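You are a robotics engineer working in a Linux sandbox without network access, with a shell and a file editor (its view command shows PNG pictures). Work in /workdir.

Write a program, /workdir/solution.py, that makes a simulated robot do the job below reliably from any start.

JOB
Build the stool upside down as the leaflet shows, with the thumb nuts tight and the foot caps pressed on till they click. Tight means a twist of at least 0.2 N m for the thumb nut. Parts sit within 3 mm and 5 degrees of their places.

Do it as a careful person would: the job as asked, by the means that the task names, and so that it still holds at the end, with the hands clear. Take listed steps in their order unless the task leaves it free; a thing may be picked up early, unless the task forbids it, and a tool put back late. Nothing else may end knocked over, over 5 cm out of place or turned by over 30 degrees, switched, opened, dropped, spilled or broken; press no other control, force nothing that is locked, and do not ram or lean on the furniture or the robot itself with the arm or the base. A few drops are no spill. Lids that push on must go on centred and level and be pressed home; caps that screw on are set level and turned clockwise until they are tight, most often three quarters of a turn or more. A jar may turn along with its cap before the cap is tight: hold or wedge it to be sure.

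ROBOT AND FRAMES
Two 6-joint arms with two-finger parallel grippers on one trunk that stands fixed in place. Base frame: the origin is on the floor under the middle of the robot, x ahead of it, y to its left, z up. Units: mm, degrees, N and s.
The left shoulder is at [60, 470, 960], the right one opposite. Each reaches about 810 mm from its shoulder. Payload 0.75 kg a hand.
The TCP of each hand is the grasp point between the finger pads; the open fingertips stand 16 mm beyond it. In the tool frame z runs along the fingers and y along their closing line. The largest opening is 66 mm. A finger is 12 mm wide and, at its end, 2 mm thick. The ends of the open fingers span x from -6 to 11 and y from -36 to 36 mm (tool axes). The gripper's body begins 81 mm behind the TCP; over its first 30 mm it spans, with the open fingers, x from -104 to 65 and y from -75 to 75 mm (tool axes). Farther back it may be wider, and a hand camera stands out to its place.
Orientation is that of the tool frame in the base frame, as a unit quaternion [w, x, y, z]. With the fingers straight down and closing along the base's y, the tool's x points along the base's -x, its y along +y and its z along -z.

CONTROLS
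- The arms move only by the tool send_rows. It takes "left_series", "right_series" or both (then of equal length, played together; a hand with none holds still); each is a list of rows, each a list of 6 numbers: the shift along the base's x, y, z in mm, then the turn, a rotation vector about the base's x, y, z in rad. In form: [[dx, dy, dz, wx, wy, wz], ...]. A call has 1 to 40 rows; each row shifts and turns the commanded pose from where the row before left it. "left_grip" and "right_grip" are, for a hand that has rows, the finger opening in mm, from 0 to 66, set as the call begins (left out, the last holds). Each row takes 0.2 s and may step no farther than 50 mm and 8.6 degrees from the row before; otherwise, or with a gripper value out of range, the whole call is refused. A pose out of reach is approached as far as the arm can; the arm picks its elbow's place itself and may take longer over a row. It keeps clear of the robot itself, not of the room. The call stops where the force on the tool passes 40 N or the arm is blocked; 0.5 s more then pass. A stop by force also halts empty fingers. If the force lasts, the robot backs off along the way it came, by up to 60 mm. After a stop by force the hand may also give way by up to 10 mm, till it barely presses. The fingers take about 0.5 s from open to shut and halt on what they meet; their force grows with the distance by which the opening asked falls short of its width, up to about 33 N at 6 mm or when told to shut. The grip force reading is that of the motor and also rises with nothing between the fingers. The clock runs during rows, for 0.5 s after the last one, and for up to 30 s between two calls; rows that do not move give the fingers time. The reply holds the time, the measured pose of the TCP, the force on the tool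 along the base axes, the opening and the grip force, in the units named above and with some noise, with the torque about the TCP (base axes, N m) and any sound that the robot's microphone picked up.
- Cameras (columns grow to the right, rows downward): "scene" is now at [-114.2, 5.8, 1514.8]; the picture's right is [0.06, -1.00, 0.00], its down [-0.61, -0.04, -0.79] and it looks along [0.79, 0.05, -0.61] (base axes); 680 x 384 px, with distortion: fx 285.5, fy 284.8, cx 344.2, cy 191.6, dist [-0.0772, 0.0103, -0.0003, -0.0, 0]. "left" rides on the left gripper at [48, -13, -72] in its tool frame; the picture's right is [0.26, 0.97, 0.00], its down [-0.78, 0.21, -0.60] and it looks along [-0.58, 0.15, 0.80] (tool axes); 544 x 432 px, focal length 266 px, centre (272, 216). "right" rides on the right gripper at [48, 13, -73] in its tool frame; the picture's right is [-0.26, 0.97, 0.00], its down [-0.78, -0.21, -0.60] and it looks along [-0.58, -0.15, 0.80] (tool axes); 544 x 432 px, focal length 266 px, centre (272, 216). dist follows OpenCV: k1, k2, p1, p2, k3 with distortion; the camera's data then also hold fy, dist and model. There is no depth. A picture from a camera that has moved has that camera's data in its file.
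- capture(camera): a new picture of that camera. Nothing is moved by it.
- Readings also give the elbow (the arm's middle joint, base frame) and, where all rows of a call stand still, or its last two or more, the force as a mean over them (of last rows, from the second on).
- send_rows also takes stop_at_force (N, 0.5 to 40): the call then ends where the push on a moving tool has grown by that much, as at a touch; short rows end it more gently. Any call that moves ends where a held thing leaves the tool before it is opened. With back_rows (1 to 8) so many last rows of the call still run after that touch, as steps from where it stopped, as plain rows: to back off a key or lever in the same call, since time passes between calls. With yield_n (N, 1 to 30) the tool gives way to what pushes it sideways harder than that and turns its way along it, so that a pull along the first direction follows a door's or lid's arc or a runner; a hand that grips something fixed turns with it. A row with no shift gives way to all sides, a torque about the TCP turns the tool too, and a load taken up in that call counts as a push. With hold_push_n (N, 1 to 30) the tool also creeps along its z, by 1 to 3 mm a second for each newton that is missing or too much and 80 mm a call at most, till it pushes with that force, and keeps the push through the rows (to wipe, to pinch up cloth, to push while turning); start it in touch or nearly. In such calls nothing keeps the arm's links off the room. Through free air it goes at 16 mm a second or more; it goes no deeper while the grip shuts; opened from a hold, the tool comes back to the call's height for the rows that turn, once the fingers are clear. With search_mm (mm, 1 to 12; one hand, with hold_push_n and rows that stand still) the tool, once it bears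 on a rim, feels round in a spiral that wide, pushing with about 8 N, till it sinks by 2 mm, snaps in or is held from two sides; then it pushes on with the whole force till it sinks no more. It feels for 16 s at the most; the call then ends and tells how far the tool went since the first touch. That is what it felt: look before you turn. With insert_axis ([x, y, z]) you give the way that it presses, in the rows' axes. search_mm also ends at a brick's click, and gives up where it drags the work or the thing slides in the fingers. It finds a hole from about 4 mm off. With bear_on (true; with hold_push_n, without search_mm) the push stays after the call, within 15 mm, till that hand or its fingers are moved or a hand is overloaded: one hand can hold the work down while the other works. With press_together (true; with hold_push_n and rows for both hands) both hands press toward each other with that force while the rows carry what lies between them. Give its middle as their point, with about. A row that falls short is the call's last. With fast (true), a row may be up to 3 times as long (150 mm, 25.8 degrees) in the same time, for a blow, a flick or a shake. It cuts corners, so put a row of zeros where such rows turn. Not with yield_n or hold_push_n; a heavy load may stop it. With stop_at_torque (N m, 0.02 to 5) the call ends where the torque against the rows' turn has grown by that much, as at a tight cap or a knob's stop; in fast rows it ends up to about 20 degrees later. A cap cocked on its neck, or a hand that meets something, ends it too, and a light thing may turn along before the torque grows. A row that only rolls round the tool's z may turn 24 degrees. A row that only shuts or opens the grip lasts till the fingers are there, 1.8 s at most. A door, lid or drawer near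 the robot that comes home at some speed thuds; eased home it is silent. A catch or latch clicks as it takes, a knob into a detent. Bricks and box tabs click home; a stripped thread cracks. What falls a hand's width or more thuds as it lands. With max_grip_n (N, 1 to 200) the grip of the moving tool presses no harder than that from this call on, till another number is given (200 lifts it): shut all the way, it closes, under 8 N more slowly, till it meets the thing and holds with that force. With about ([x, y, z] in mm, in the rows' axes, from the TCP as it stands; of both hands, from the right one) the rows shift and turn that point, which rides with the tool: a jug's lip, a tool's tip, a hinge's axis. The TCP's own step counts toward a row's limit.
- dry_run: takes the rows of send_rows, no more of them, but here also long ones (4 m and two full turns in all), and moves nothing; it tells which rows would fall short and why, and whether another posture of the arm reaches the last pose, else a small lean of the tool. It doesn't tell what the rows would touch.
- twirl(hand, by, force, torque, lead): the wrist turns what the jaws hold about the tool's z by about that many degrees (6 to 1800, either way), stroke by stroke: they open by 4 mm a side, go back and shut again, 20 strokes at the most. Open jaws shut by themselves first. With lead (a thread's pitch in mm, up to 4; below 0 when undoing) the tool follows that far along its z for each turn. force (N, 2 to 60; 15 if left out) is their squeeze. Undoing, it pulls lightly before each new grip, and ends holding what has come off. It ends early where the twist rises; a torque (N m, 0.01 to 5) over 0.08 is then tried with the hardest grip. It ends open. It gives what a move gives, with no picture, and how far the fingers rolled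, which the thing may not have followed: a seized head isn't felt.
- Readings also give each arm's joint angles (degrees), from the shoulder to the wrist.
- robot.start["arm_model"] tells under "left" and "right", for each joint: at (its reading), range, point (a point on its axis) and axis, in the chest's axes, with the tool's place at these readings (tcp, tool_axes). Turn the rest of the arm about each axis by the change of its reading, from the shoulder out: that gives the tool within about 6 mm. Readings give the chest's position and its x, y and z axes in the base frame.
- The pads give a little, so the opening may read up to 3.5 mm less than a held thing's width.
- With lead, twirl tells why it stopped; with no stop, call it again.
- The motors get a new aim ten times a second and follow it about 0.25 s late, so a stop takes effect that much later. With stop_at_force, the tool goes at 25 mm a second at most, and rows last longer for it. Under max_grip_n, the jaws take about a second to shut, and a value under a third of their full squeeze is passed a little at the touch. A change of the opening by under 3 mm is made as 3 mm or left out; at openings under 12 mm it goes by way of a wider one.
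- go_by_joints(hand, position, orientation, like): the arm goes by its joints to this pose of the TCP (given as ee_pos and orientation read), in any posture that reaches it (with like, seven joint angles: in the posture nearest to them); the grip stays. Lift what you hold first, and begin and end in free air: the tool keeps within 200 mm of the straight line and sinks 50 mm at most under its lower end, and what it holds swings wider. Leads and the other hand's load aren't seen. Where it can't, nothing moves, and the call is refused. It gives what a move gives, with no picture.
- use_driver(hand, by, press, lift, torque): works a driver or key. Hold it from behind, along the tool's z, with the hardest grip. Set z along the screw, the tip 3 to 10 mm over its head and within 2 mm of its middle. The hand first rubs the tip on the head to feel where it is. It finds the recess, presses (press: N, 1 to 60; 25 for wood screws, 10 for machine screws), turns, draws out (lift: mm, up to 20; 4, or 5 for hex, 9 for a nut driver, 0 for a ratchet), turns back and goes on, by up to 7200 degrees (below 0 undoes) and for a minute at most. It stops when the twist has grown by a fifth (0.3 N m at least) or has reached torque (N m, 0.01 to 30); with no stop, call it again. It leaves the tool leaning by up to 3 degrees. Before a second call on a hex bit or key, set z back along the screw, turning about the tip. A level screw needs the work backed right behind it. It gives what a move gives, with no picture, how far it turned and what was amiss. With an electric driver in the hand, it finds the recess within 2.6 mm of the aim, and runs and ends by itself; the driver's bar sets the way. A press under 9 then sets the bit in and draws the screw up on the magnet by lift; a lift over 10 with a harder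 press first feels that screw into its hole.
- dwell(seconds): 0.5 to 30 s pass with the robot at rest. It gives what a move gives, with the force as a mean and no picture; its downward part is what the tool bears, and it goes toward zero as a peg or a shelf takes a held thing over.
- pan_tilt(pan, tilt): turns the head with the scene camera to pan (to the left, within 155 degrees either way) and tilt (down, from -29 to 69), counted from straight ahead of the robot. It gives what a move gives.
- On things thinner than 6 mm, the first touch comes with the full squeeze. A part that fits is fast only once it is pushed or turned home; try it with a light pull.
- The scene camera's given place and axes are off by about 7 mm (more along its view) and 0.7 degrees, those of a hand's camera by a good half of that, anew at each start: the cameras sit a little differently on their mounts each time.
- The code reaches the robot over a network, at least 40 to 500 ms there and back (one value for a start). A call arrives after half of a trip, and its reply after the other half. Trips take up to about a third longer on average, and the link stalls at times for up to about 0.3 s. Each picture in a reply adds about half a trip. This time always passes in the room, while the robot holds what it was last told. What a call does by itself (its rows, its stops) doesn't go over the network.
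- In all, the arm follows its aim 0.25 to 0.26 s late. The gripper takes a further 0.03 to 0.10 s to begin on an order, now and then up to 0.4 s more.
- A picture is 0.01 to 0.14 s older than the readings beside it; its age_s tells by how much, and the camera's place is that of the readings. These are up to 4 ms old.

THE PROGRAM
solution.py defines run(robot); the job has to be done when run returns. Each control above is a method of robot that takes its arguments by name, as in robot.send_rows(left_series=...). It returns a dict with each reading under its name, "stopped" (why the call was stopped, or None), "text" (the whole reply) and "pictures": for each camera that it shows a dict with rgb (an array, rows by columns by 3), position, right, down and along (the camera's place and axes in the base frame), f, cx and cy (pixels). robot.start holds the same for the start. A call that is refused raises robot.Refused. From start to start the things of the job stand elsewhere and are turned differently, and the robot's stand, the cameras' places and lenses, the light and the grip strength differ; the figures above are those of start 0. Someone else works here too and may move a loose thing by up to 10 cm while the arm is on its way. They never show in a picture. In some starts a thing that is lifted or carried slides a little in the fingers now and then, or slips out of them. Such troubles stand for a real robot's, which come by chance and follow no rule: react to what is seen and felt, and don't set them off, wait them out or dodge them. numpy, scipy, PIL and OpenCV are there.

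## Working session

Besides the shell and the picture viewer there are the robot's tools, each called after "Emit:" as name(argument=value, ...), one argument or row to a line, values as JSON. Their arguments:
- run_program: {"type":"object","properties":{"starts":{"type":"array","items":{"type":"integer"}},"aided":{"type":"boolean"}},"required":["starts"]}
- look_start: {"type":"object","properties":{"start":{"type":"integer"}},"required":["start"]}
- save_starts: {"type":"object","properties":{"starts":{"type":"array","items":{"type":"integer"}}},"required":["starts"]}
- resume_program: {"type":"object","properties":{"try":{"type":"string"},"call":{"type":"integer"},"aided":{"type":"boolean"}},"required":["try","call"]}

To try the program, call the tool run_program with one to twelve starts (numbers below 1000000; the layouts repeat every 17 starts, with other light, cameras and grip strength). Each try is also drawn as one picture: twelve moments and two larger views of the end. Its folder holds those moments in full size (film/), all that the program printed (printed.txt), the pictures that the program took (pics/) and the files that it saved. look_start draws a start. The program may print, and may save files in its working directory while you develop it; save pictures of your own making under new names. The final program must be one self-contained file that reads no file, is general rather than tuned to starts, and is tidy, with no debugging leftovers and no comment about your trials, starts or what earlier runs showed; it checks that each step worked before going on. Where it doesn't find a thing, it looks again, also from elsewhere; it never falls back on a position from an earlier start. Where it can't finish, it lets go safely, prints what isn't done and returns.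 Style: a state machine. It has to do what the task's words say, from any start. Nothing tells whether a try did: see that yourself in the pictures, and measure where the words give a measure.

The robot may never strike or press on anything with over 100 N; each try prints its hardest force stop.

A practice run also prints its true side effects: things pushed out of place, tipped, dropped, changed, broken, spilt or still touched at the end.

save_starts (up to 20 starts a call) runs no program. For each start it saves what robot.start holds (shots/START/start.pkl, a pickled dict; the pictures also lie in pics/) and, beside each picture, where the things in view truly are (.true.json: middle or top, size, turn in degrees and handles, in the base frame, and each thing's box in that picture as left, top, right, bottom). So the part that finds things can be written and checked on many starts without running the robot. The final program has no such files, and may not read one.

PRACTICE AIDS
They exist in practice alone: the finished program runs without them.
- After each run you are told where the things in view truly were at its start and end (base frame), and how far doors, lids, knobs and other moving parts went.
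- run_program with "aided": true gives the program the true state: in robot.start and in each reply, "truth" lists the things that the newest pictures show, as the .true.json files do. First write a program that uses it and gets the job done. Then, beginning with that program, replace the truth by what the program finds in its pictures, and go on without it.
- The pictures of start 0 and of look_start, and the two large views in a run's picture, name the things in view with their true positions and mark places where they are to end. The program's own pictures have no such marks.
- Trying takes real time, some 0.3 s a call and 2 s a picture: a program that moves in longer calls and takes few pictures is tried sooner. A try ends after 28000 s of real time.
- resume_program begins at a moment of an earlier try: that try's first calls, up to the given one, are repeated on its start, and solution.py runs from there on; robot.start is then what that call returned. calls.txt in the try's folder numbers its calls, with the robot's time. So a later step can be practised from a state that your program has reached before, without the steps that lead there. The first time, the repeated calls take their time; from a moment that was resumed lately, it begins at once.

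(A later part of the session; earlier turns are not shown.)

```bash
cd /workdir; cat src/f_find.py src/g_arm.py
```

```text
# ---------------------------------------------------------------- spotting things in a picture

def tint(picture, paint, points):
    """From 1 where the picture shows this paint at these points to -1 where it shows another; 0 where it can't tell."""
    pixels = picture.project(points)
    shade = read_at(picture.paint[paint], pixels) * (read_at(picture.claimed, pixels) == 0)
    return np.clip(3 * shade - 1, -1, 1) * picture.shows(pixels)


def claim(picture, things):
    """Sets aside the pixels that these things account for."""
    picture.claimed[:] = 0
    for thing in things:
        for box in thing.kind.boxes:
            picture.cover(picture.claimed, thing.place(grid(*box)), 1)


def likeness(picture, kind, pose):
    """How well the colours in the picture suit a thing at this pose, up to 1."""
    return (tint(picture, kind.paint, pose(kind.inside)).mean(-1) - tint(picture, kind.paint, pose(kind.outside)).mean(-1)) / 2


def spot(picture, kind, area, level, least):
    """Likely poses of upright things of this kind in an area (x0, x1, y0, y1) at this height, the likeliest first."""
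    probes = np.vstack([kind.inside, kind.outside])
    weights = np.r_[np.full(len(kind.inside), 0.5 / len(kind.inside)), np.full(len(kind.outside), -0.5 / len(kind.outside))]
    radius = np.linalg.norm(probes[:, :2], axis=1).max()
    step = float(np.clip(radius / 30, 2.5, 5))
    pad = int(radius / step) + 1
    xs, ys = (np.arange(low - pad * step, high + pad * step, step) for low, high in np.reshape(area, (2, 2)))
    floor = np.stack(np.meshgrid(xs, ys, [level], indexing="ij"), -1)[:, :, 0]
    layers = {z: tint(picture, kind.paint, floor + z * Z).astype(np.float32) for z in np.unique(probes[:, 2])}
    rows, columns = len(xs) - 2 * pad, len(ys) - 2 * pad
    yaws = np.arange(0, kind.period, math.degrees(2 * step / radius)) if radius > 40 else np.zeros(1)
    best, best_yaw = np.full((2, rows, columns), -1, np.float32)
    for yaw in yaws:
        places = np.round(probes @ about(2, yaw).T[:, :2] / step).astype(int) + pad
        total = np.zeros((rows, columns), np.float32)
        for (i, j), z, weight in zip(places, probes[:, 2], weights.tolist()):
            total += weight * layers[z][i:i + rows, j:j + columns]
        best_yaw[total > best] = yaw
        best = np.maximum(best, total)
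    found = []
    apart = 1.4 * np.min(np.ptp(kind.corners, axis=0)[:2]) / 2 + 4
    for i, j in sorted(np.argwhere((best == ndimage.maximum_filter(best, 5)) & (best > least)), key=lambda k: -best[tuple(k)]):
        pose = Pose.flat(*floor[i + pad, j + pad], best_yaw[i, j])
        if all(np.linalg.norm(pose.t - other.t) > apart for other in found):
            found.append(pose)
    return found


def fit_alone(picture, kind, pose, sigmas, screens=()):
    """Fits one shape to a picture whose camera is known. Returns its pose, its support, and how close the fit is."""
    start = pose
    prior = np.diag(1 / np.square(np.maximum(sigmas, 1e-6)))
    for reach in (5, 3, 2, 2):
        edges = Edges(picture, kind.shape, pose, reach, screens, 2.0)
        if edges.expected < 12 or len(edges.points) < 5:
            return pose, 0.0, 0.0
        for scale in (0.5, 0.3):
            normal, pull = edges.equations(picture, pose, reach * scale)
            pose = pose.nudged(-np.linalg.solve(normal + prior, pull + prior @ pose.minus(start)))
    closeness = np.sum(np.sqrt(edges.weight) * np.exp(-(edges.misfit(picture, pose) / 0.6) ** 2)) / edges.expected
    return pose, edges.support(picture, pose), closeness


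def hole_depth(picture, pose):
    """How much darker the middle of a nut's top is than the face around it."""
    ring, middle = (read_at(picture.paint["dark"], picture.project(pose(along(circle(r), NUT_TOP, 12)))) for r in (8, 1.2))
    return np.percentile(middle, 70) - np.percentile(ring, 75)


def coarse_turn(picture, things, reach):
    """The turn of the camera, of so many degrees at most, after which the colours suit these things best; and if they do."""
    best = np.zeros(3)
    for step in (reach / 5, reach / 20):
        turns = best + np.radians(step) * grid(*[range(-5, 6)] * 3)
        moved = Pose(turn(turns).swapaxes(-1, -2), picture.pose.t) * Pose(None, -picture.pose.t)
        score = sum(likeness(picture, t.kind, moved * t.place) * len(t.kind.inside) for t in things)
        best = turns[np.argmax(score - 150 * np.sum(turns ** 2, 1))]
    return best, score.max() > 30


def table_outline(picture):
    """The corners of the green table top."""
    green = ((picture.paint["green"] > 0.5) & ~picture.bluish & (picture.grey > 0.3 * picture.level)).astype(np.uint8)
    _, labels, stats, _ = cv2.connectedComponentsWithStats(cv2.morphologyEx(green, cv2.MORPH_OPEN, np.ones((5, 5))))
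    areas = stats[1:, cv2.CC_STAT_AREA]
    pixels = np.argwhere(np.isin(labels, 1 + np.flatnonzero(areas > 0.3 * areas.max())))[:, ::-1]
    hull = cv2.convexHull(pixels.astype(np.int32))[:, 0]
    return picture.on_level(hull, TABLE_Z)[:, :2].astype(np.float32)


def grain(picture, seat):
    """Above zero where the wood's grain runs along the seat's x, below where it runs along its y."""
    marks = np.arange(-120.0, 121, 3)
    pixels = picture.project(seat(grid(marks, marks, [SEAT_TOP]))).reshape(len(marks), -1, 2)
    shade = cv2.GaussianBlur(read_at(picture.paint["dark"], pixels), (0, 0), 0.8)
    shown = ndimage.binary_erosion(picture.shows(pixels), iterations=3)
    if shown.sum() < 1000:
        return 0.0
    along_x, along_y = (np.median(abs(slope[shown])) for slope in np.gradient(shade))
    return np.log(along_y / along_x) * shown.mean()


# ---------------------------------------------------------------- an arm with its hand and camera

GRIP = np.array([3.0, 0.0, 14.0])
FINGER_EDGES = [((8.13, 2.34, 16), (17.41, 22.43, -30), 0.5, 16), ((8, 0, 16.3), (-1, 0, 16.3), 0.85, 6),
                ((-1.79, 0, 16), (-25.75, 6.71, -50), 0.95, 20)]
FINGER_HULLS = [np.array([(8.2, 0, 16.3), (-1.9, 0, 16.3), (8.2, 2.3, 16.3), (-1.9, 2.3, 16.3), (-30, 7.9, -62), (-19, 34, -62),
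                          (17.4, 22.4, -30), (21, 3.8, -21), (20, 8, -62), (20, 34, -62)]),
                np.array([(x, y, z) for x, z in ((20, -38), (26, -41), (30, -46), (32, -52), (29, -66), (0, -66)) for y in (7, 25)])]
OFFSETS, BASE, FLEX, WRIST, LOCAL = slice(0, 6), slice(6, 12), slice(12, 18), slice(18, 24), slice(24, 30)
LOCAL_SPREAD = spread(0.6, 0.12)
USUAL_LOADS = np.array([0, 6.5, 3.4, 0, 0.15, 0])
STIFFNESS = np.array([1.7, 3.0, 4.5, 1.0, 1.5, 0.5])
SHIFT_GRID = np.array(list(itertools.product(range(-4, 5), repeat=3)))


def quaternion_pose(position, q):
    return Pose(Rotation.from_quat([q[1], q[2], q[3], q[0]]).as_matrix(), position)


class Arm:
    """Knows where the hand truly is from the readings, and makes up for the friction of the joints."""

    def __init__(self, name, start, belief):
        self.name, self.side, self.belief = name, SIDES[name], belief
        self.shoulder = np.array([60.0, 470.0 * self.side, 960.0])
        self.signs = np.array([-self.side, 1, 1, -self.side, 1, -self.side])
        self.errors = np.zeros(30)
        belief.add(self, np.r_[1.8, 1.2, 1.2, 4, 3, 5, spread(2.5, 0.2, 0.01), 0, 0.15, 0.3, 1.5, 1.5, 0, spread(0.8, 0.2), LOCAL_SPREAD])
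        self.q = None
        self.read(start)
        self.aim = self.q.copy()
        self.bias, self.ripple = np.zeros((2, 6))
        self.load, self.load_at = 0.0, GRIP
        picture = Picture(start["pictures"][name])
        self.cast = picture.cast
        self.given_mount = quaternion_pose(start[name + "_ee_pos"], start[name + "_orientation"]).inv * picture.given
        self.camera = Thing(self.given_mount, self)
        belief.add(self.camera, np.zeros(6))
        self.held = None

    # readings

    def read(self, reply):
        told = np.array(reply[self.name + "_joint angles"])[[0, 1, 3, 4, 5, 6]] * self.signs
        self.width, self.squeeze = reply[self.name + "_gripper_width"], reply[self.name + "_gripper_force"]
        self.force = np.array(reply[self.name + "_wrist_force"])
        self.note(quaternion_pose(reply[self.name + "_ee_pos"], reply[self.name + "_orientation"]), told, 0.04)

    def note(self, tool, told, sigma):
        """Takes the joint angles from a reading of the tool's pose and a coarser one of their own."""
        links = Links(self.shoulder, told)
        scale = 1 / spread(0.06, 0.035)
        rows = np.vstack([links.rates(links.tool.t) * scale[:, None], np.eye(6) / sigma])
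        q = told + np.linalg.lstsq(rows, np.r_[tool.minus(links.tool) * scale, np.zeros(6)], rcond=None)[0]
        if self.q is not None:
            kept = math.exp(-np.linalg.norm((q - self.q) * (1, 1, 0.7, 0.5, 0.5, 0.3)) / 20)
            self.belief.fade(self.block[LOCAL], LOCAL_SPREAD, kept)
            self.errors[LOCAL] *= kept
        self.q = q
        self.correct(0)

    # the true pose

    def correct(self, change):
        if np.any(change) or np.isscalar(change):
            self.errors += change
            self.place = self.true_pose(self.q)

    def true_links(self, q):
        loads = Links(self.shoulder, q).loads() - USUAL_LOADS
        return Links(self.shoulder, q + self.errors[OFFSETS] + self.errors[FLEX] * loads), loads

    def true_pose(self, q):
        base = Pose(None, self.shoulder).nudged(self.errors[BASE]) * Pose(None, -self.shoulder)
        return (base * self.true_links(q)[0].tool * Pose().nudged(self.errors[WRIST])).nudged(self.errors[LOCAL])

    def rates(self, point, size):
        links, loads = self.true_links(self.q)
        joints, lever = links.rates(point), point - self.place.t
        rates = np.zeros((6, size))
        rates[:, self.block] = np.c_[joints, carried(np.eye(3), point - self.shoulder), joints * loads,
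                                     carried(self.place.r, lever), carried(np.eye(3), lever)]
        return rates

    def joints_for(self, tool, near, exact=True):
        """The readings at which the tool truly has this pose; None if it is out of reach."""
        offsets = self.errors[OFFSETS]
        goal = tool
        for _ in range(3 if exact else 1):
            q = solve_joints(self.shoulder, goal, None if near is None else near + offsets)
            if np.isnan(q).any():
                return None
            near = q - offsets
            if exact:
                goal = goal.nudged(tool.minus(self.true_pose(near)))
        return near

    # the camera

    def finger_points(self):
        points, tangents = [], []
        for side, (a, b, share, count) in itertools.product((1, -1), FINGER_EDGES):
            a, b = ((np.array(p) + (0, self.width / 2, 0)) * (1, side, 1) for p in (a, b))
            points.append(a + (b - a) * np.linspace(0.06, share, count)[:, None])
            tangents.append(np.tile(unit(b - a), (count, 1)))
        return np.vstack(points), np.vstack(tangents)

    def find_mount(self, picture):
        """Finds where the camera sits on the hand from the outline of the fingers. Returns how well that fits."""
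        points, tangents = self.finger_points()
        inner = np.c_[np.full(len(points), 5.0), np.sign(points[:, 1]) * (self.width / 2 + 4), np.minimum(points[:, 2], 10) - 3]

        def outline(mount):
            pixels = picture.project(points, mount)
            normals = unit((picture.project(points + 0.01 * tangents, mount) - pixels)[:, ::-1] * (1, -1))
            return pixels, normals * -np.sign(np.sum(normals * (picture.project(inner, mount) - pixels), 1))[:, None]

        pixels, normals = outline(self.given_mount)
        shown = picture.shows(pixels, 10)
        shifts = np.array(list(itertools.product(np.arange(-14.0, 15), repeat=3)))
        tried = picture.project(points[shown] - shifts[:, None], self.given_mount)
        dark = cv2.GaussianBlur(picture.paint["dark"], (0, 0), 1.5)
        contrast = read_at(dark, tried - 2 * normals[shown]) - read_at(dark, tried + 2 * normals[shown])
        error = np.r_[shifts[np.argmax(np.clip(contrast, 0, 0.5).sum(1) - 0.01 * np.sum(shifts ** 2, 1))], 0, 0, 0]
        for reach in (7, 4, 2.5):
            pixels, normals = outline(self.given_mount.nudged(error))
            shift, weight = picture.seek(pixels, normals, np.ones(len(pixels), bool), "dark", reach)
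            pixels = pixels + normals * shift[:, None]

            def misfit(e):
                off = np.sum((picture.project(points, self.given_mount.nudged(e)) - pixels) * normals, 1)
                return np.r_[off * np.sqrt(weight) * 8 / reach, e / spread(6.0, 0.3)]

            error = optimize.least_squares(misfit, error, loss="soft_l1", x_scale=spread(1.0, 0.3)).x
        self.camera.pose = self.given_mount.nudged(error)
        return np.mean((abs(shift) < 1) & (weight > 0.2))

    def develop(self, data):
        """A picture from the hand's camera, placed where it truly was taken and with the fingers masked."""
        picture = Picture(data, self.cast)
        self.cast = picture.cast
        self.note(picture.given * self.given_mount.inv, self.q, 1.0)
        picture.pose = self.camera.place
        for hull, side in itertools.product(FINGER_HULLS, (1, -1)):
            picture.cover(picture.blocked, self.place((hull + (0, self.width / 2, 0)) * (1, side, 1)))
        return picture

    # friction

    def band(self, q):
        """For each joint, where it comes to rest relative to its aim: the middle and half the width."""
        links = Links(self.shoulder, q)
        own = links.loads()[1]
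        extra = links.moments(links.tool(self.load_at)) * self.load
        middle = np.array([0, 0.55 + 0.13 * own, 0.3, 0, 0, 0]) + extra / STIFFNESS + self.bias
        return middle, np.array([0.17, 0.3 + 0.125 * own, 0.4, 0.12, 0.2, 0.15]) + abs(extra) * (0, 0.125, 0.07, 0.1, 0.1, 0)

    def strain(self):
        """Where each joint stands relative to the middle of its band, and the band's half width."""
        middle, slack = self.band(self.q)
        return self.q - self.aim - middle - self.ripple, slack

    def pent_up(self, point):
        """How far this point would move if nothing held it."""
        rest, slack = self.strain()
        return Links(self.shoulder, self.q).rates(point)[:3] @ (np.clip(rest, -slack, slack) - rest)

    def aims_along(self, path):
        """Aims that take the joints through these angles."""
        rest, slack = self.strain()
        aims, before, push = [], self.q, -np.clip(rest / slack, -1, 1)
        for q in path:
            moved = abs(q - before) > 0.3 * np.minimum(slack, 0.5)
            push = np.where(moved, np.sign(q - before), push)
            before = np.where(moved, q, before)
            middle, slack = self.band(q)
            aims.append(q - middle + push * slack)
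        return aims

    def shift_for(self, point, wanted, scale):
        """The plain shift of the command that comes nearest to the wanted move of a point, and the move it gives."""
        links = Links(self.shoulder, self.q)
        rates, to_joints = links.rates(point), np.linalg.inv(links.rates(links.tool.t))[:, :3]
        rest, slack = self.strain()
        rest, best = np.clip(rest, -slack, slack), wanted[:3]
        for step in (1.6, 0.5, 0.15):
            shifts = best + step * SHIFT_GRID
            turns = shifts @ to_joints.T
            moves = (turns - np.clip(turns, rest - slack, rest + slack)) @ rates.T
            k = np.argmin(np.sum(((moves - wanted) / scale) ** 2, 1) + 0.01 * np.sum(shifts ** 2, 1))
            best = shifts[k]
        return best, moves[k]

    def learn(self, before, rate):
        """After a move through free air, a joint that was just moving stands at the edge of its band."""
        rest, slack = self.strain()
        moving = abs(self.q - before) > 0.25 * np.minimum(slack, 0.6)
        miss = rest - np.where(moving, -np.sign(self.q - before) * slack, np.clip(rest, -slack, slack))
        lasting = rate * np.clip(miss, -0.8, 0.8)
        self.bias += lasting
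        self.ripple += miss - lasting

    def rows(self, aims):
        """The rows that lead the command through these aims, cut up where a step is too long."""
        rows = []
        for aim in aims:
            for count in itertools.count(1):
                poses = [Links(self.shoulder, self.aim + (aim - self.aim) * k / count).tool for k in range(count + 1)]
                steps = np.array([b.minus(a) for a, b in zip(poses, poses[1:])])
                if np.all(np.linalg.norm(steps[:, :3], axis=1) < 49) and np.all(np.linalg.norm(steps[:, 3:], axis=1) < 0.148):
                    break
            rows += steps.tolist()
            self.aim = aim
        return rows
```

```bash
cd /workdir; cat src/h_world.py src/j_cell.py
```

```text
# ---------------------------------------------------------------- the things on the table

STOCK = {SEAT: 1, RACK: 1, LEG: 4, STRAP: 2, WASHER: 4, NUT: 4, CAP: 4}
WORK_AREA = np.array([215.0, 950, -720, 720])
RESTING, ASKEW = spread((5, 5, 0.15), 0.1, 4), spread((5, 5, 4), 5, 5)


def overlap(area, centre, reach):
    return np.clip(np.repeat(centre[:2], 2) + reach * np.array([-1, 1, -1, 1]), np.repeat(area[::2], 2), np.repeat(area[1::2], 2))


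class World:
    """Keeps track of the things from picture to picture."""

    def __init__(self):
        self.belief = Belief()
        self.table = Thing(Pose(None, (0, 0, TABLE_Z)))
        self.belief.add(self.table, spread((0, 0, 3), 0))
        self.things, self.outline, self.grain = [], None, 0.0

    @property
    def seat(self):
        return next(iter(self.of(SEAT)), None)

    def of(self, kind):
        return [t for t in self.things if t.kind is kind]

    def short_of(self):
        return [kind for kind, count in STOCK.items() if len(self.of(kind)) < count]

    def add(self, kind, place, sigmas):
        thing = Thing(place, None, kind)
        self.belief.add(thing, np.zeros(6))
        self.things.append(thing)
        self.lay(thing, place, sigmas)
        return thing

    def lay(self, thing, place, sigmas):
        bearer = self.seat if thing.kind is not SEAT and self.over_seat(place(thing.kind.middle)) else self.table
        self.belief.hand_over(thing, bearer, bearer.place.inv * place, sigmas)

    def forget(self, thing):
        self.things = [t for t in self.things if t is not thing and t.bearer is not thing]

    def over_seat(self, point):
        return self.seat is not None and abs(self.seat.place.inv(point)[:2]).max() < SEAT_HALF

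    def on_table(self, point, margin=0.0):
        return cv2.pointPolygonTest(self.outline, tuple(point[:2].tolist()), True) > margin

    def ground(self, kind, point):
        """How high above the table a thing of this kind lies at this point."""
        if kind is not SEAT and self.over_seat(point):
            return SEAT_TOP
        if kind is WASHER and any(np.all(abs(t.place.inv(point)[:2]) < (100, 18)) for t in self.of(RACK)):
            return PEG_TOP
        if kind is STRAP and (len(self.of(REST)) < 2 or any(np.linalg.norm((t.place.t - point)[:2]) < 35 for t in self.of(REST))):
            return REST_TOP
        return 0.0

    def in_view(self, picture, thing):
        """The share of the thing that nothing hides."""
        points = thing.place(thing.kind.inside)
        shown = picture.shows(picture.project(points))
        for other in self.things:
            if other is not thing:
                for part in other.shape[:4]:
                    if isinstance(part, Solid):
                        shown &= ~part.hides(other.place.inv(points), other.place.inv(picture.pose.t))
        return shown.mean()

    def study(self, picture, camera, reach):
        """Learns from a picture where the things within reach are, and which have gone or come. Returns their support."""
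        near = [t for t in self.things if t.shape and np.linalg.norm(t.place.t - picture.pose.t) < reach + 150 * (t.kind is SEAT)]
        near = [t for t in near if picture.shows(picture.project(t.place(t.kind.inside)), -40).any()]
        self._take_bearings(picture, camera, near)
        support = self.belief.fit(picture, camera, near, near)
        sure = any(s >= t.kind.least_support for t, s in support.items()) or self._doubt(camera) < 1.0
        if sure:
            anew = [t for t in near if t.loose and self._review(picture, t, support.get(t))]
            anew += self._discover(picture, reach)
            support.update(self.belief.fit(picture, camera, anew, near + anew))
        if support.get(self.seat, 0) > SEAT.least_support and not any(t.bearer is self.seat for t in self.of(LEG)):
            self.grain += grain(picture, self.seat.place)
        return support

    def _doubt(self, camera):
        """By how many degrees the camera may be turned from where it is thought to look."""
        rates = camera.rates(camera.place.t, len(self.belief.cov))[3:]
        return math.degrees(np.sqrt(np.trace(rates @ self.belief.cov @ rates.T)))

    def _take_bearings(self, picture, camera, things):
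        doubt, marks = self._doubt(camera), [t for t in things if t.kind in (SEAT, LEG, STRAP, RACK) and t.loose]
        if doubt > 1.8 and marks:
            found, likely = coarse_turn(picture, marks, min(2.2 * doubt, 14))
            dbg("  bearings", "%.1f" % doubt, np.degrees(found), likely)  #DBG
            if likely:
                self.belief.observe(camera.rates(camera.place.t, len(self.belief.cov))[3:], found, np.radians([1.0] * 3))
                picture.pose = camera.place

    def _review(self, picture, thing, support):
        """Looks for a thing that the picture does not bear out. Tells whether it was found elsewhere."""
        if thing not in self.things or self.in_view(picture, thing) < (0.25 if thing.kind is SEAT else 0.6):
            return False
        others = [t for t in self.things if t is not thing and t.bearer is not thing and t.kind not in (SEAT, RACK, REST)]
        claim(picture, others)
        suits = likeness(picture, thing.kind, thing.place) / picture.shows(picture.project(thing.place(thing.kind.inside))).mean()
        if support is not None and support >= thing.kind.least_support and suits > 0.3:
            return self._sort_again(picture, thing, others)
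        for kind, place, sigmas, better in self._sightings(picture, thing.kind, overlap(WORK_AREA, thing.place.t, 130), others):
            if kind is thing.kind or np.linalg.norm(place.t - thing.place.t) < 12:
                turned_by = wrap(place.yaw - thing.place.yaw, kind.period) if kind.period else 0
                dbg("  found again", thing.kind.name, thing.place.t, "->", kind.name, place.t, "%.0f" % turned_by, support, "%.2f %.2f" % (suits, better))  #DBG
                thing.kind = kind
                self.lay(thing, Pose.flat(*place.t, thing.place.yaw + turned_by), sigmas)
                return True
        if suits < 0.25 and thing.kind is not SEAT:
            dbg("  gone", thing.kind.name, thing.place.t, support, "%.2f" % suits)  #DBG
            self.forget(thing)
        return False

    def _sort_again(self, picture, thing, others):
        """Tells nut from cap anew when this is the clearest view of it yet."""
        clarity = self._clarity(picture, thing.place)
        if thing.kind not in (NUT, CAP) or clarity < 1.1 * thing.clarity or self.in_view(picture, thing) < 1:
            return False
        thing.clarity = clarity
        kind, place, _ = self._nut_or_cap(picture, thing.place, others)
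        if kind is thing.kind and (kind is NUT or abs(wrap(place.yaw - thing.place.yaw, 90)) < 8):
            return False
        dbg("  sorted again", thing.kind.name, "->", kind.name, place.t)  #DBG
        thing.kind = kind
        self.lay(thing, place, RESTING)
        return True

    @staticmethod
    def _clarity(picture, place):
        sight = picture.pose.t - place.t
        return picture.f * sight[2] / (sight @ sight)

    @staticmethod
    def _nut_or_cap(picture, place, others):
        screens = [(t.shape, t.place) for t in others if np.linalg.norm(t.place.t - place.t) < 250]
        nut = fit_alone(picture, NUT, place, spread((5, 5, 0), 0), screens)
        caps = [fit_alone(picture, CAP, Pose.flat(*place.t, place.yaw + yaw), spread((5, 5, 0), 0, 15), screens) for yaw in (0, 30, 60)]
        cap = max(caps, key=lambda fit: fit[2])
        dbg("  nut/cap", place.t, "clar %.2f hole %.2f nut %.2f %.2f cap %.2f %.2f" % (World._clarity(picture, place), hole_depth(picture, nut[0]), *nut[1:], *cap[1:]))  #DBG
        return (NUT, *nut[:2]) if hole_depth(picture, nut[0]) + nut[2] - cap[2] > 0.08 else (CAP, *cap[:2])

    def _sightings(self, picture, kind, area, others):
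        """Things of this kind that the picture shows in the area, besides the others: kind, place, spread and support."""
        levels = {0.0, self.ground(kind, np.r_[area[::2], 0]), *(self.ground(kind, t.place.t) for t in self.things)}
        hits = [p for level in levels for p in spot(picture, kind, area, self.table.place.t[2] + level, 0.4 if kind is SEAT else 0.55)[:12]
                if self.ground(kind, p.t) == level and self.on_table(p(kind.middle), 8)]
        screens = [(t.shape, t.place) for t in others]
        for place in sorted(hits, key=lambda p: -likeness(picture, kind, p)):
            if likeness(picture, kind, place) < (0.4 if kind is SEAT else 0.55):
                continue
            sort = kind
            if kind in (NUT, CAP):
                sort, place, support = self._nut_or_cap(picture, place, others)
            else:
                place, support, _ = fit_alone(picture, kind, place, spread((5, 5, 0), 0, 5), screens)
            if support > kind.least_support or kind is SEAT:
                yield sort, place, ASKEW if kind is not SEAT and self.over_seat(place.t) else RESTING, support

    def _discover(self, picture, reach):
        """Adds the things that the picture shows and that are still wanting."""
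        found, area = [], overlap(WORK_AREA, picture.pose.t, reach)
        for kind in dict.fromkeys(NUT if kind is CAP else kind for kind in self.short_of()):
            if kind in (WASHER, NUT) and picture.pose.t[2] > 1300:
                continue
            others = [t for t in self.things if t.kind not in (SEAT, RACK, REST)]
            claim(picture, others)
            for sort, place, sigmas, support in self._sightings(picture, kind, area, others):
                if np.linalg.norm(place.t - picture.pose.t) > reach:
                    continue
                thing = self.add(sort, place, sigmas)
                dbg("  new", sort.name, place.t, "%.0f" % place.yaw, "%.2f" % support)  #DBG
                thing.clarity = self._clarity(picture, place)
                if sort is STRAP and len(self.of(REST)) < 2:
                    self.add(REST, place.shifted(-REST_TOP * Z), np.zeros(6))
                found.append(thing)
                others.append(thing)
                claim(picture, others)
                if kind is not NUT and kind not in self.short_of():
                    break
        return found

    def chart(self, picture):
        """Takes the table's outline and the leaflet's place from a picture of the whole table."""
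        self.outline = table_outline(picture)
        for place in spot(picture, LEAFLET, (450, 1000, -500, 500), TABLE_Z, 0.7)[:1]:
            self.add(LEAFLET, place, np.zeros(6))


# ---------------------------------------------------------------- moving and looking


class Cell:
    """The robot and what it knows of the things on the table."""

    def __init__(self, robot):
        self.robot = robot
        self.belief = Belief()
        self.table = Thing(Pose(None, (0, 0, TABLE_Z)))
        self.belief.add(self.table, spread((0, 0, 3), 0))
        self.arms = {name: Arm(name, robot.start, self.belief) for name in SIDES}
        self.things = []
        self.heard = ""

    def take_in(self, reply):
        for arm in self.arms.values():
            arm.read(reply)
        self.heard += reply["text"]
        return reply

    def aim_anew(self, arm, q=None):
        """Sets the arm's command outright, by default so that it rests where it is."""
        q = arm.q if q is None else q
        arm.aim = q - arm.band(q)[0]
        tool = Links(arm.shoulder, arm.aim).tool
        x, y, z, w = Rotation.from_matrix(tool.r).as_quat().tolist()
        self.take_in(self.robot.go_by_joints(hand=arm.name, position=tool.t.tolist(), orientation=[w, x, y, z],
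                                             like=np.insert(arm.aim * arm.signs, 2, 0).tolist()))

    def send(self, arm, aims, grip=None, **options):
        """Leads the command through these aims. Returns why that was stopped, if it was."""
        rows = arm.rows(aims)
        if grip is not None:
            options[arm.name + "_grip"] = float(np.clip(grip, 0, 66))
        for first in range(0, len(rows), 40):
            reply = self.take_in(self.robot.send_rows(**{arm.name + "_series": rows[first:first + 40]}, **options))
            if reply["stopped"]:
                return reply["stopped"]
        return None

    def follow(self, arm, path, grip=None, free=True):
        """Takes the joints through these angles, one set for each row."""
        aims = arm.aims_along(path)
        before = ([arm.q] + path)[max(len(path) - 3, 0)]
        arm.ripple[:] = 0
        stopped = self.send(arm, aims + aims[-1:], grip)
        dbg("  follow", arm.name[0], len(path), "miss", arm.q - path[-1], "F", arm.force, stopped or "")  #DBG
        if stopped:
            self.aim_anew(arm)
        elif free:
            arm.learn(before + arm.q - path[-1] if len(path) > 1 else before, 0.25)
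        return stopped

    def nudge(self, arm, shift, free=True, rows=2):
        """Shifts the command without turning it, which the motors follow more finely."""
        before, tool = arm.q, Links(arm.shoulder, arm.aim).tool
        aims = [solve_joints(arm.shoulder, tool.shifted(shift * min((k + 1) / (rows - 1), 1)), arm.aim) for k in range(rows)]
        if np.isnan(aims).any():
            return "out of reach"
        stopped = self.send(arm, aims)
        if stopped:
            self.aim_anew(arm)
        elif free:
            arm.learn(before, 0.0)
        return stopped

    def line(self, arm, goal, step=20.0, grip=None, free=True):
        """Moves the tool straight to this pose, easing in at the end."""
        start, q, path = arm.place, arm.q, []
        twist = goal.minus(start)
        count = int(1.5 * max(np.linalg.norm(twist[:3]) / step, np.linalg.norm(twist[3:]) * 250 / step)) + 1
        for share in np.sin(np.arange(1, count + 1) / count * np.pi / 2):
            q = arm.joints_for(start.nudged(twist * share), q)
            if q is None:
                return "out of reach"
            path.append(q)
        return self.follow(arm, path, grip, free)

    def steer(self, arm, frame, move, tolerance, free=True):
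        """Makes a small move with a frame on the tool."""
        now = arm.place * frame
        shift, expected = arm.shift_for(now.t, move, tolerance)
        if not free or abs((expected - move) / tolerance).max() < 0.85:
            self.nudge(arm, shift, free)
            dbg("  nudge", D(move), "by", shift, "exp", D(expected), "got", D((arm.place * frame).minus(now)))  #DBG
        else:
            rates = arm.true_links(arm.q)[0].rates(now.t) / tolerance[:, None]
            self.follow(arm, [arm.q + np.linalg.solve(rates.T @ rates + 0.5 * np.eye(6), rates.T @ (move / tolerance))])
            dbg("  joints", D(move), "got", D((arm.place * frame).minus(now)))  #DBG

    def settle(self, arm, frame, goal, tolerance, tries=6):
        """Brings a frame on the tool to its goal. Returns the miss, in tolerances."""
        for _ in range(tries):
            miss = goal.minus(arm.place * frame)
            if np.all(abs(miss) < tolerance):
                break
            self.steer(arm, frame, miss, tolerance)
        return abs(goal.minus(arm.place * frame) / tolerance).max()

    def grip(self, arm, width, **options):
        self.send(arm, [arm.aim] * 3, width, **options)

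    def look(self, arm, things=None, hints=None):
        """Takes a picture with the hand's camera and fits things to it. Returns the picture and their support."""
        picture = arm.develop(self.robot.capture(camera=arm.name)["pictures"][arm.name])
        near = [t for t in self.things if np.linalg.norm(t.place.t - picture.pose.t) < 450]
        before = [arm.place] + [t.pose for t in near]  #DBG
        support = self.belief.fit(picture, arm.camera, near if things is None else things, near, hints)
        dbg("  look", arm.name[0], arm.place.minus(before[0]) * [1, 1, 1, 57.3, 57.3, 57.3], " ".join("%s %.2f" % (t.kind, s) for t, s in support.items()))  #DBG
        dbg_look(self, picture, near, support)  #DBG
        return picture, support
```

```bash
cd /workdir; cat dev/xlib.py dev/harness.py dev/lib.py dev/t6.py dev/x7.py dev/build.py
```

```text
def setup(robot,layout):
    c=Cell(robot)
    for a in c.arms.values(): dbg('mount',a.find_mount(Picture(robot.start['pictures'][a.name])),a.camera.pose.minus(a.given_mount))
    for t in pickle.load(open('/workdir/dev/truth.pkl','rb'))[layout]:
        k=KINDS[t['name']]; P=truth_pose(t)
        if k=='seat': P=Pose.flat(*P.t,wrap(P.yaw,90))
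        th=Thing(k,c.table.place.inv*P,c.table); c.belief.add(th,spread((3,3,.2),.1,2)); c.things.append(th)
        if k=='nut': th.least_support=.15
        if k=='seat': c.seat=th
    for a in c.arms.values(): c.aim_anew(a,a.q+[0,-2,0,0,2,0])
    return c
def swing(c,a,P,step=6.,grip=None):
    q=a.joints_for(P,a.q); n=int(1.5*max(abs(q-a.q)*[1.5,1.5,1,.8,.8,.6])/step)+1
    return c.follow(a,[a.q+(q-a.q)*s for s in np.sin(np.arange(1,n+1)/n*np.pi/2)],grip)
def nearest(c,kind,xy): return min((t for t in c.things if t.kind==kind),key=lambda t:np.linalg.norm(t.place.t[:2]-xy))
GRIPF=Pose(None,GRIP)
def showtruth(c,tag=''):
    r=c.robot.capture(camera='scene')
    for t in r.get('truth') or []:
        k=KINDS.get(t['name'])
        if k and (t['foot_top_z'][0]>758.5 or t.get('tilt')): dbg('TRUTH',tag,k,t['centre'],t['yaw'],t.get('tilt'),t['foot_top_z'])
def pick(c,a,th,grasp,width,standoff=50):
    """grasp: pose of the grip frame in the thing's frame"""
    tool=lambda up=0:(th.place*grasp*GRIPF.inv).shifted(Z*up)
    swing(c,a,tool(standoff+60),grip=width); c.look(a)
    c.line(a,tool(standoff)); c.look(a)
    c.settle(a,GRIPF,tool(standoff)*GRIPF,spread((1,1,3),1))
    c.line(a,tool(),10); c.look(a)
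    c.settle(a,GRIPF,tool()*GRIPF,spread((.6,.6,.6),.6))
    c.look(a); before=a.place
    c.grip(a,0); dbg('gripped',a.width,a.squeeze,D(a.place.minus(before)))
    c.belief.hand_over(th,a,a.place.inv*th.place,spread((1,1,1),1),GRIP); a.held=th
    if th.kind=='leg': a.load,a.load_at=6.5,th.pose((22,22,30))
    c.look(a); dbg('in hand',D(th.pose.minus(GRIPF*grasp.inv)))
def recheck(c,a,s=1.):
    th=a.held; p0=th.pose; c.belief.loosen(th,np.r_[.4,.1,.4,np.radians([.3,1,.3])]*s,GRIP); c.look(a); dbg('slid',D(th.pose.minus(p0)),'w',a.width)
def feel_in(c,a,F,goal,depth=3.,tol=.6,steps=25):
    """goal: pose of frame F at first touch"""
    T=spread((.4,.4,1.5),.8); touches=0
    for k in range(steps):
        now=a.place*F; miss=goal.minus(now); h=-miss[2]; pent=a.pent_up(now.t)
        dbg('feel',k,D(-miss),'pent',pent)
        if h<-depth: return True
        lateral=np.linalg.norm(miss[:2]); miss[3:]=0
        if pent[2]<-1.5 and h<1.2:
            touches+=1; miss[2]=min(-3-pent[2],0)
            if touches>3: miss[:2]+=.35*np.sqrt(touches-3)*np.array([np.cos(2.4*touches),np.sin(2.4*touches)])
        elif lateral>tol and h>0: miss[2]=-max(.4*(h-1),.3)
        else: miss[2]=-h-depth-1
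        c.steer(a,F,miss,T,free=False)
    return False
def patch(c):
    for a in c.arms.values():
        if not hasattr(a,'ripple'): a.bias,a.ripple=np.zeros((2,6)); a.load,a.load_at=0,GRIP
    return c,c.arms['left'],c.arms['right']
def yawed(th,a,yaw,t,tilt=0):
    """grasp in the thing's frame whose tool has this world yaw from DOWN"""
    return Pose(th.place.r.T@about(2,yaw)@about(1,-tilt)@DOWN,t)
def let_go(c,a,bearer,pose,width,up=40):
    th=a.held; c.grip(a,width); a.load=0; a.held=None; c.belief.hand_over(th,bearer,pose,spread((1,1,1),1,3))
    c.line(a,a.place.shifted(Z*up),10); c.look(a); dbg('left at',D(th.pose.minus(pose)))
def roll(c,a,deg,grip,wait=3,step=22.,**kw):
    n=int(abs(deg)/step)+1; ax=Links(a.shoulder,a.aim).tool.r[:,2]
    rows=[[0.]*6]*wait+[[0.,0.,0.,*(ax*np.radians(deg/n)).tolist()]]*n
    q6=a.q[5]; r=c.take_in(c.robot.send_rows(**{a.name+'_series':rows,a.name+'_grip':grip},**kw)); a.aim=a.aim+[0,0,0,0,0,deg]
    dbg('roll',deg,'got %.1f'%(a.q[5]-q6),'e6 %.2f'%(a.q[5]-a.aim[5]),'w',a.width,a.squeeze,'Tz %.2f'%(np.array(r[a.name+'_wrist_torque'])@ax),'F',a.force,'at',a.place((0,0,14)),r['stopped'] or '')
    return r
def nut_truth(c):
    r=c.robot.capture(camera='scene'); s=[t for t in r['truth'] if t['name']=='stool seat'][0]
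    for t in r['truth']:
        if t['name']=='thumb nut' and t['foot_top_z'][0]>750: dbg('TRUTH nut',t['centre'],t['yaw'],t['tilt'],t['foot_top_z'],'seat',s['centre'],s['yaw']); return t

# ---- development harness (not part of the final program)
import pickle, builtins, time, sys, types, os
np.set_printoptions(precision=2,suppress=True,linewidth=220)
class _S: calls=0; pics=0; now=0.; truth=[]; looks=0
def dbg(*a):
    with open('dbg.txt','a') as f: builtins.print('%4d %6.1f'%(_S.calls,_S.now),*a,file=f)
def extra(r): return [l for l in r['text'].split('\n') if l and not l.startswith(('left_','right_','time','chest','head')) and 'joints allow a turn' not in l]
def dbg_look(cell,p,near,support):
    os.makedirs('looks',exist_ok=True)
    k=2; im=cv2.resize(np.clip(255*(p.rgb/255)**.75,0,255).astype('uint8'),None,fx=k,fy=k,interpolation=cv2.INTER_CUBIC)
    for t in near:
        e=Edges(p,t.shape,t.place,2,[(s.shape,s.place) for s in near if s is not t],step=5.0)
        if not len(e.points): continue
        for u,m in zip(p.project(t.place(e.points)),e.misfit(p,t.place)):
            x,y=((u+.5)*k).astype(int); im[max(y,0):y+1,max(x,0):x+1]=(0,255,255) if abs(m)<.8 else (255,0,255)
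    cv2.putText(im,str(_S.calls),(5,25),0,.8,(255,255,0),2)
    cv2.imwrite('looks/%04d.jpg'%_S.calls,im[...,::-1],[cv2.IMWRITE_JPEG_QUALITY,93])
class Tap:
    def __init__(s,robot): s._r=robot; s.start=robot.start; s.Refused=robot.Refused; pickle.dump(robot.start,open('start.pkl','wb'))
    def __getattr__(s,name):
        if name.startswith('_'): raise AttributeError(name)
        f=getattr(s._r,name)
        def call(**kw):
            r=f(**kw); _S.calls+=1; _S.now=r.get('time',_S.now)
            if r.get('truth'): _S.truth=r['truth']
            with open('calls.pkl','ab') as fh: pickle.dump((_S.calls,name,kw,{k:v for k,v in r.items() if k!='pictures' or name=='capture'}),fh)
            if name not in('capture','dry_run') and extra(r): dbg('    >>',name,extra(r))
            return r
        return call
class _P(pickle.Pickler):
    def persistent_id(s,o):
        if isinstance(o,Tap): return ('robot',)
        if isinstance(o,type) and globals().get(o.__name__) is o and not o.__module__.startswith(('scipy','numpy')): return ('g',o.__name__)
        if isinstance(o,enum.Enum): return ('e',type(o).__name__,o.name)
        if isinstance(o,list):
            for k,v in SHAPES.items():
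                if o is v: return ('s',k)
def save_state(obj,tag=''):
    os.makedirs('states',exist_ok=True)
    with open('states/%d.pkl'%_S.calls,'wb') as f: _P(f).dump((_S.calls,_S.now,obj))
    dbg('=== saved',_S.calls,tag)
def load_state(path,robot):
    class U(pickle.Unpickler):
        def persistent_load(s,i): return robot if i[0]=='robot' else globals()[i[1]] if i[0]=='g' else SHAPES[i[1]] if i[0]=='s' else globals()[i[1]][i[2]]
    _S.calls,_S.now,obj=U(open(path,'rb')).load(); return obj
KINDS={'stool seat':'seat','gold stool leg':'leg','tie strap':'strap','foot cap':'cap','thumb nut':'nut','washer':'washer'}
def truth_pose(t):
    P=Pose.flat(t['centre'][0],t['centre'][1],t['foot_top_z'][0],t['yaw'])
    return P*Pose(None,(-40,-40,0)) if KINDS.get(t['name'])=='leg' else P
def D(t): return t*[1,1,1,57.3,57.3,57.3]
import glob,pickle,json,os,sys
for _f in sorted(glob.glob('/workdir/src/[a-x]_*.py')): exec(compile(open(_f).read(),_f,'exec'))
exec(open("/workdir/dev/models.py").read())
np.set_printoptions(precision=2,suppress=True,linewidth=200)
def q2R(q): return Rotation.from_quat([q[1],q[2],q[3],q[0]]).as_matrix()
def crude_block(p):
    m=(p.paint['finger']>0.5).astype('uint8'); m=cv2.morphologyEx(m,cv2.MORPH_OPEN,np.ones((5,5)))
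    n,l,st,_=cv2.connectedComponentsWithStats(m)
    p.blocked=cv2.dilate(np.isin(l,[i for i in range(1,n) if st[i,4]>9000]).astype('uint8'),np.ones((9,9)))
def draw(p,items,k=2,cam=None):
    im=cv2.resize(p.rgb.astype('uint8'),None,fx=k,fy=k,interpolation=cv2.INTER_CUBIC)
    for e,pose in items:
        uv=p.project(pose(e.points),cam); r=e.misfit(p,pose,cam)
        for u,rr in zip(uv,r):
            x,y=((u+.5)*k).astype(int)
            if 0<=x<im.shape[1] and 0<=y<im.shape[0]: im[y,x]=(0,255,255) if abs(rr)<.7 else (255,0,255)
    return im
def tile(ims,out,cols=2,rot=True):
    ims=[i[::-1,::-1] if rot else i for i in ims]
    h=max(i.shape[0] for i in ims);w=max(i.shape[1] for i in ims);rows=(len(ims)+cols-1)//cols
    W=np.zeros((h*rows,w*cols,3),'uint8')
    for j,i in enumerate(ims): W[j//cols*h:j//cols*h+i.shape[0],j%cols*w:j%cols*w+i.shape[1]]=i
    cv2.imwrite(out,W[...,::-1])
def load_views(run):
    L=pickle.load(open(run+'/log.pkl','rb')); V=[]; last=L[0][1]
    for tag,r in L:
        if 'left_ee_pos' in r: last=r; ltag=tag
        if tag=='cap':
            for c,d in r['pictures'].items():
                if c!='scene': V.append((c,d,last,ltag))
    return L,V
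def cam_fit(p,bodies,scheds=((30,12),(20,6),(10,3),(5,1.5),(3,.7),(3,.5)),sig=np.r_[15,15,15,.08,.08,.08]):
    P0=p.pose
    for reach,sc in scheds:
        E=[(Edges(p,[q for q in m if reach<12 or q.paint!='steel'],ps,reach,[b for b in bodies if b[0] is not m or b[1] is not ps]),ps) for m,ps in bodies]
        base=p.pose; w=np.concatenate([e.weight for e,_ in E])**.5
        def res(x):
            c=base.nudged(x); r=np.concatenate([e.misfit(p,ps,c) for e,ps in E])/sc
            return np.r_[w*np.sign(r)*np.sqrt(np.log1p(r*r)),c.minus(P0)/sig]
        p.pose=base.nudged(optimize.least_squares(res,np.zeros(6),x_scale=[1,1,1,.005,.005,.005],max_nfev=12).x)
    return E
def zoom(p,items,centre,half=(45,35),k=8,found=True):
    x0,y0=(np.array(centre)-half).astype(int); w,h=2*half[0],2*half[1]
    A=np.array([[1/k,0,x0+.5/k-.5],[0,1/k,y0+.5/k-.5]])
    im=cv2.warpAffine(p.rgb,A,(w*k,h*k),flags=cv2.INTER_CUBIC|cv2.WARP_INVERSE_MAP); im=np.clip(255*(np.clip(im,0,255)/255)**.8,0,255).astype('uint8')
    T=lambda u:tuple(int(round(a)) for a in (u-(x0,y0)+.5)*k-.5)
    for e,pose in items:
        for u,m in zip(p.project(pose(e.points)),e.pixels):
            if abs(u-centre).max()<400:
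                if found: cv2.circle(im,T(m),1,(255,0,255),-1)
                cv2.circle(im,T(u),1,(0,255,255),-1)
    return im
def calls(run):
    out=[]; f=open(f'/workdir/runs/{run}/calls.pkl','rb')
    while True:
        try: out.append(pickle.load(f))
        except EOFError: return out
def pics_of(run):
    return [(kw['camera'],r['pictures'][kw['camera']]) for _,n,kw,r in calls(run) if n=='capture']
def paintmap(p):
    im=np.zeros(p.rgb.shape)
    for k,c in dict(green=(0,110,0),wood=(200,60,0),gold=(255,230,0),steel=(150,150,150)).items(): im+=p.paint[k][...,None]*c
    b=p.paint['black'][...,None]; return np.clip(im*(1-b)+b*np.array([0,60,255]),0,255).astype('uint8')
def gam(p): return np.clip(255*(p.rgb/255)**.7,0,255).astype('uint8')
exec(open('/workdir/dev/lib.py').read())
import time
VERB='-v' in sys.argv
def dbg(*a):
    if VERB or a[0].strip() in('gone','found again','sorted again'): print('    ',*a)
    if a[0]=='  nut/cap': NC.append((lay,a[1],a[2]))
NC=[]
KN={'stool seat':SEAT,'gold stool leg':LEG,'tie strap':STRAP,'foot cap':CAP,'thumb nut':NUT,'washer':WASHER,'washer board':RACK}
T=pickle.load(open('dev/truth.pkl','rb'))
for s in [int(a) for a in sys.argv[1:] if a.isdigit()] or (102,103,104,107,110,112,115,118):
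    run='023_start%d'%s; lay=s%17; start=pickle.load(open(f'runs/{run}/start.pkl','rb')); t0=time.time()
    w=World(); arms={n:Arm(n,start,w.belief) for n in SIDES}
    for a in arms.values(): a.find_mount(Picture(start['pictures'][a.name]))
    for _,n,kw,r in calls(run):
        if n!='capture':
            for a in arms.values(): a.read(r)
            continue
        d=r['pictures'][kw['camera']]
        if kw['camera']=='scene':
            p=Picture(d); cam=Thing(p.given); w.belief.add(cam,spread(5,.5)); w.chart(p); sup=w.study(p,cam,1500)
        else:
            a=arms[kw['camera']]; p=a.develop(d); sup=w.study(p,a.camera,620)
        if VERB: print(kw['camera'],' '.join('%s %.2f'%(t.kind.name,v) for t,v in sup.items()))
    err=[]
    for t in T[lay]:
        K=KN.get(t['name'])
        if not K: continue
        m=min(w.of(K),key=lambda x:np.linalg.norm(x.place(K.middle)-t['centre']),default=None)
        e=np.linalg.norm((m.place(K.middle)-t['centre'])[:2]) if m else 999
        err.append('%s %.0f'%(K.name[0],e)+('/%.0f'%wrap(m.place.yaw-t['yaw'],K.period) if m and K.period else ''))
    sy=[t['yaw'] for t in T[lay] if 'seat' in t['name']][0]
    print(s,{k.name[:4]:len(w.of(k)) for k in STOCK},'grain %.2f'%w.grain,'ok' if (abs(wrap(w.seat.place.yaw-sy,180))<45)==(w.grain>0) else 'WRONG','front %.0f'%w.outline[:,0].min(),'y',w.outline[:,1].min().round(),w.outline[:,1].max().round(),'%.0fs'%(time.time()-t0)); print('   ',' '.join(sorted(err)))
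pickle.dump(NC,open('/tmp/nc.pkl','wb'))
def run(robot):
    robot=Tap(robot); c=Cell(robot)
    for a in c.arms.values(): dbg('mount',a.find_mount(Picture(robot.start['pictures'][a.name])),a.camera.pose.minus(a.given_mount))
    park=lambda a:Pose(about(2,20*a.side)@DOWN,(300,600*a.side,1060))
    for a in c.arms.values(): c.aim_anew(a,a.q+[0,-2,0,0,2,0]); swing(c,a,park(a))
    c.take_in(robot.pan_tilt(pan=0,tilt=52)); robot.capture(camera='scene')
    for a in c.arms.values():
        for x,y,z,yaw,tilt in ((290,440,1020,-15,0),(430,470,1000,15,0),(420,240,1000,-30,10),(290,130,1020,-15,0)):
            swing(c,a,Pose(about(2,yaw*a.side)@about(1,-tilt)@DOWN,(x,y*a.side,z))); robot.capture(camera=a.name)
        swing(c,a,park(a))
"""python3 dev/build.py final | dev [script.py] : writes solution.py"""
import sys,glob,re
src=''.join(open(f).read() for f in sorted(glob.glob('/workdir/src/[a-z]_*.py')))
if sys.argv[1]=='final':
    src=''.join(l for l in src.splitlines(True) if not l.rstrip().endswith('#DBG'))
else:
    src+=open('/workdir/dev/harness.py').read()
    for f in sys.argv[2:]: src+='\n'+(open(f).read() if f.endswith('.py') else f)
open('/workdir/solution.py','w').write(src); compile(src,'solution.py','exec'); print(len(src.splitlines()),'lines')
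```

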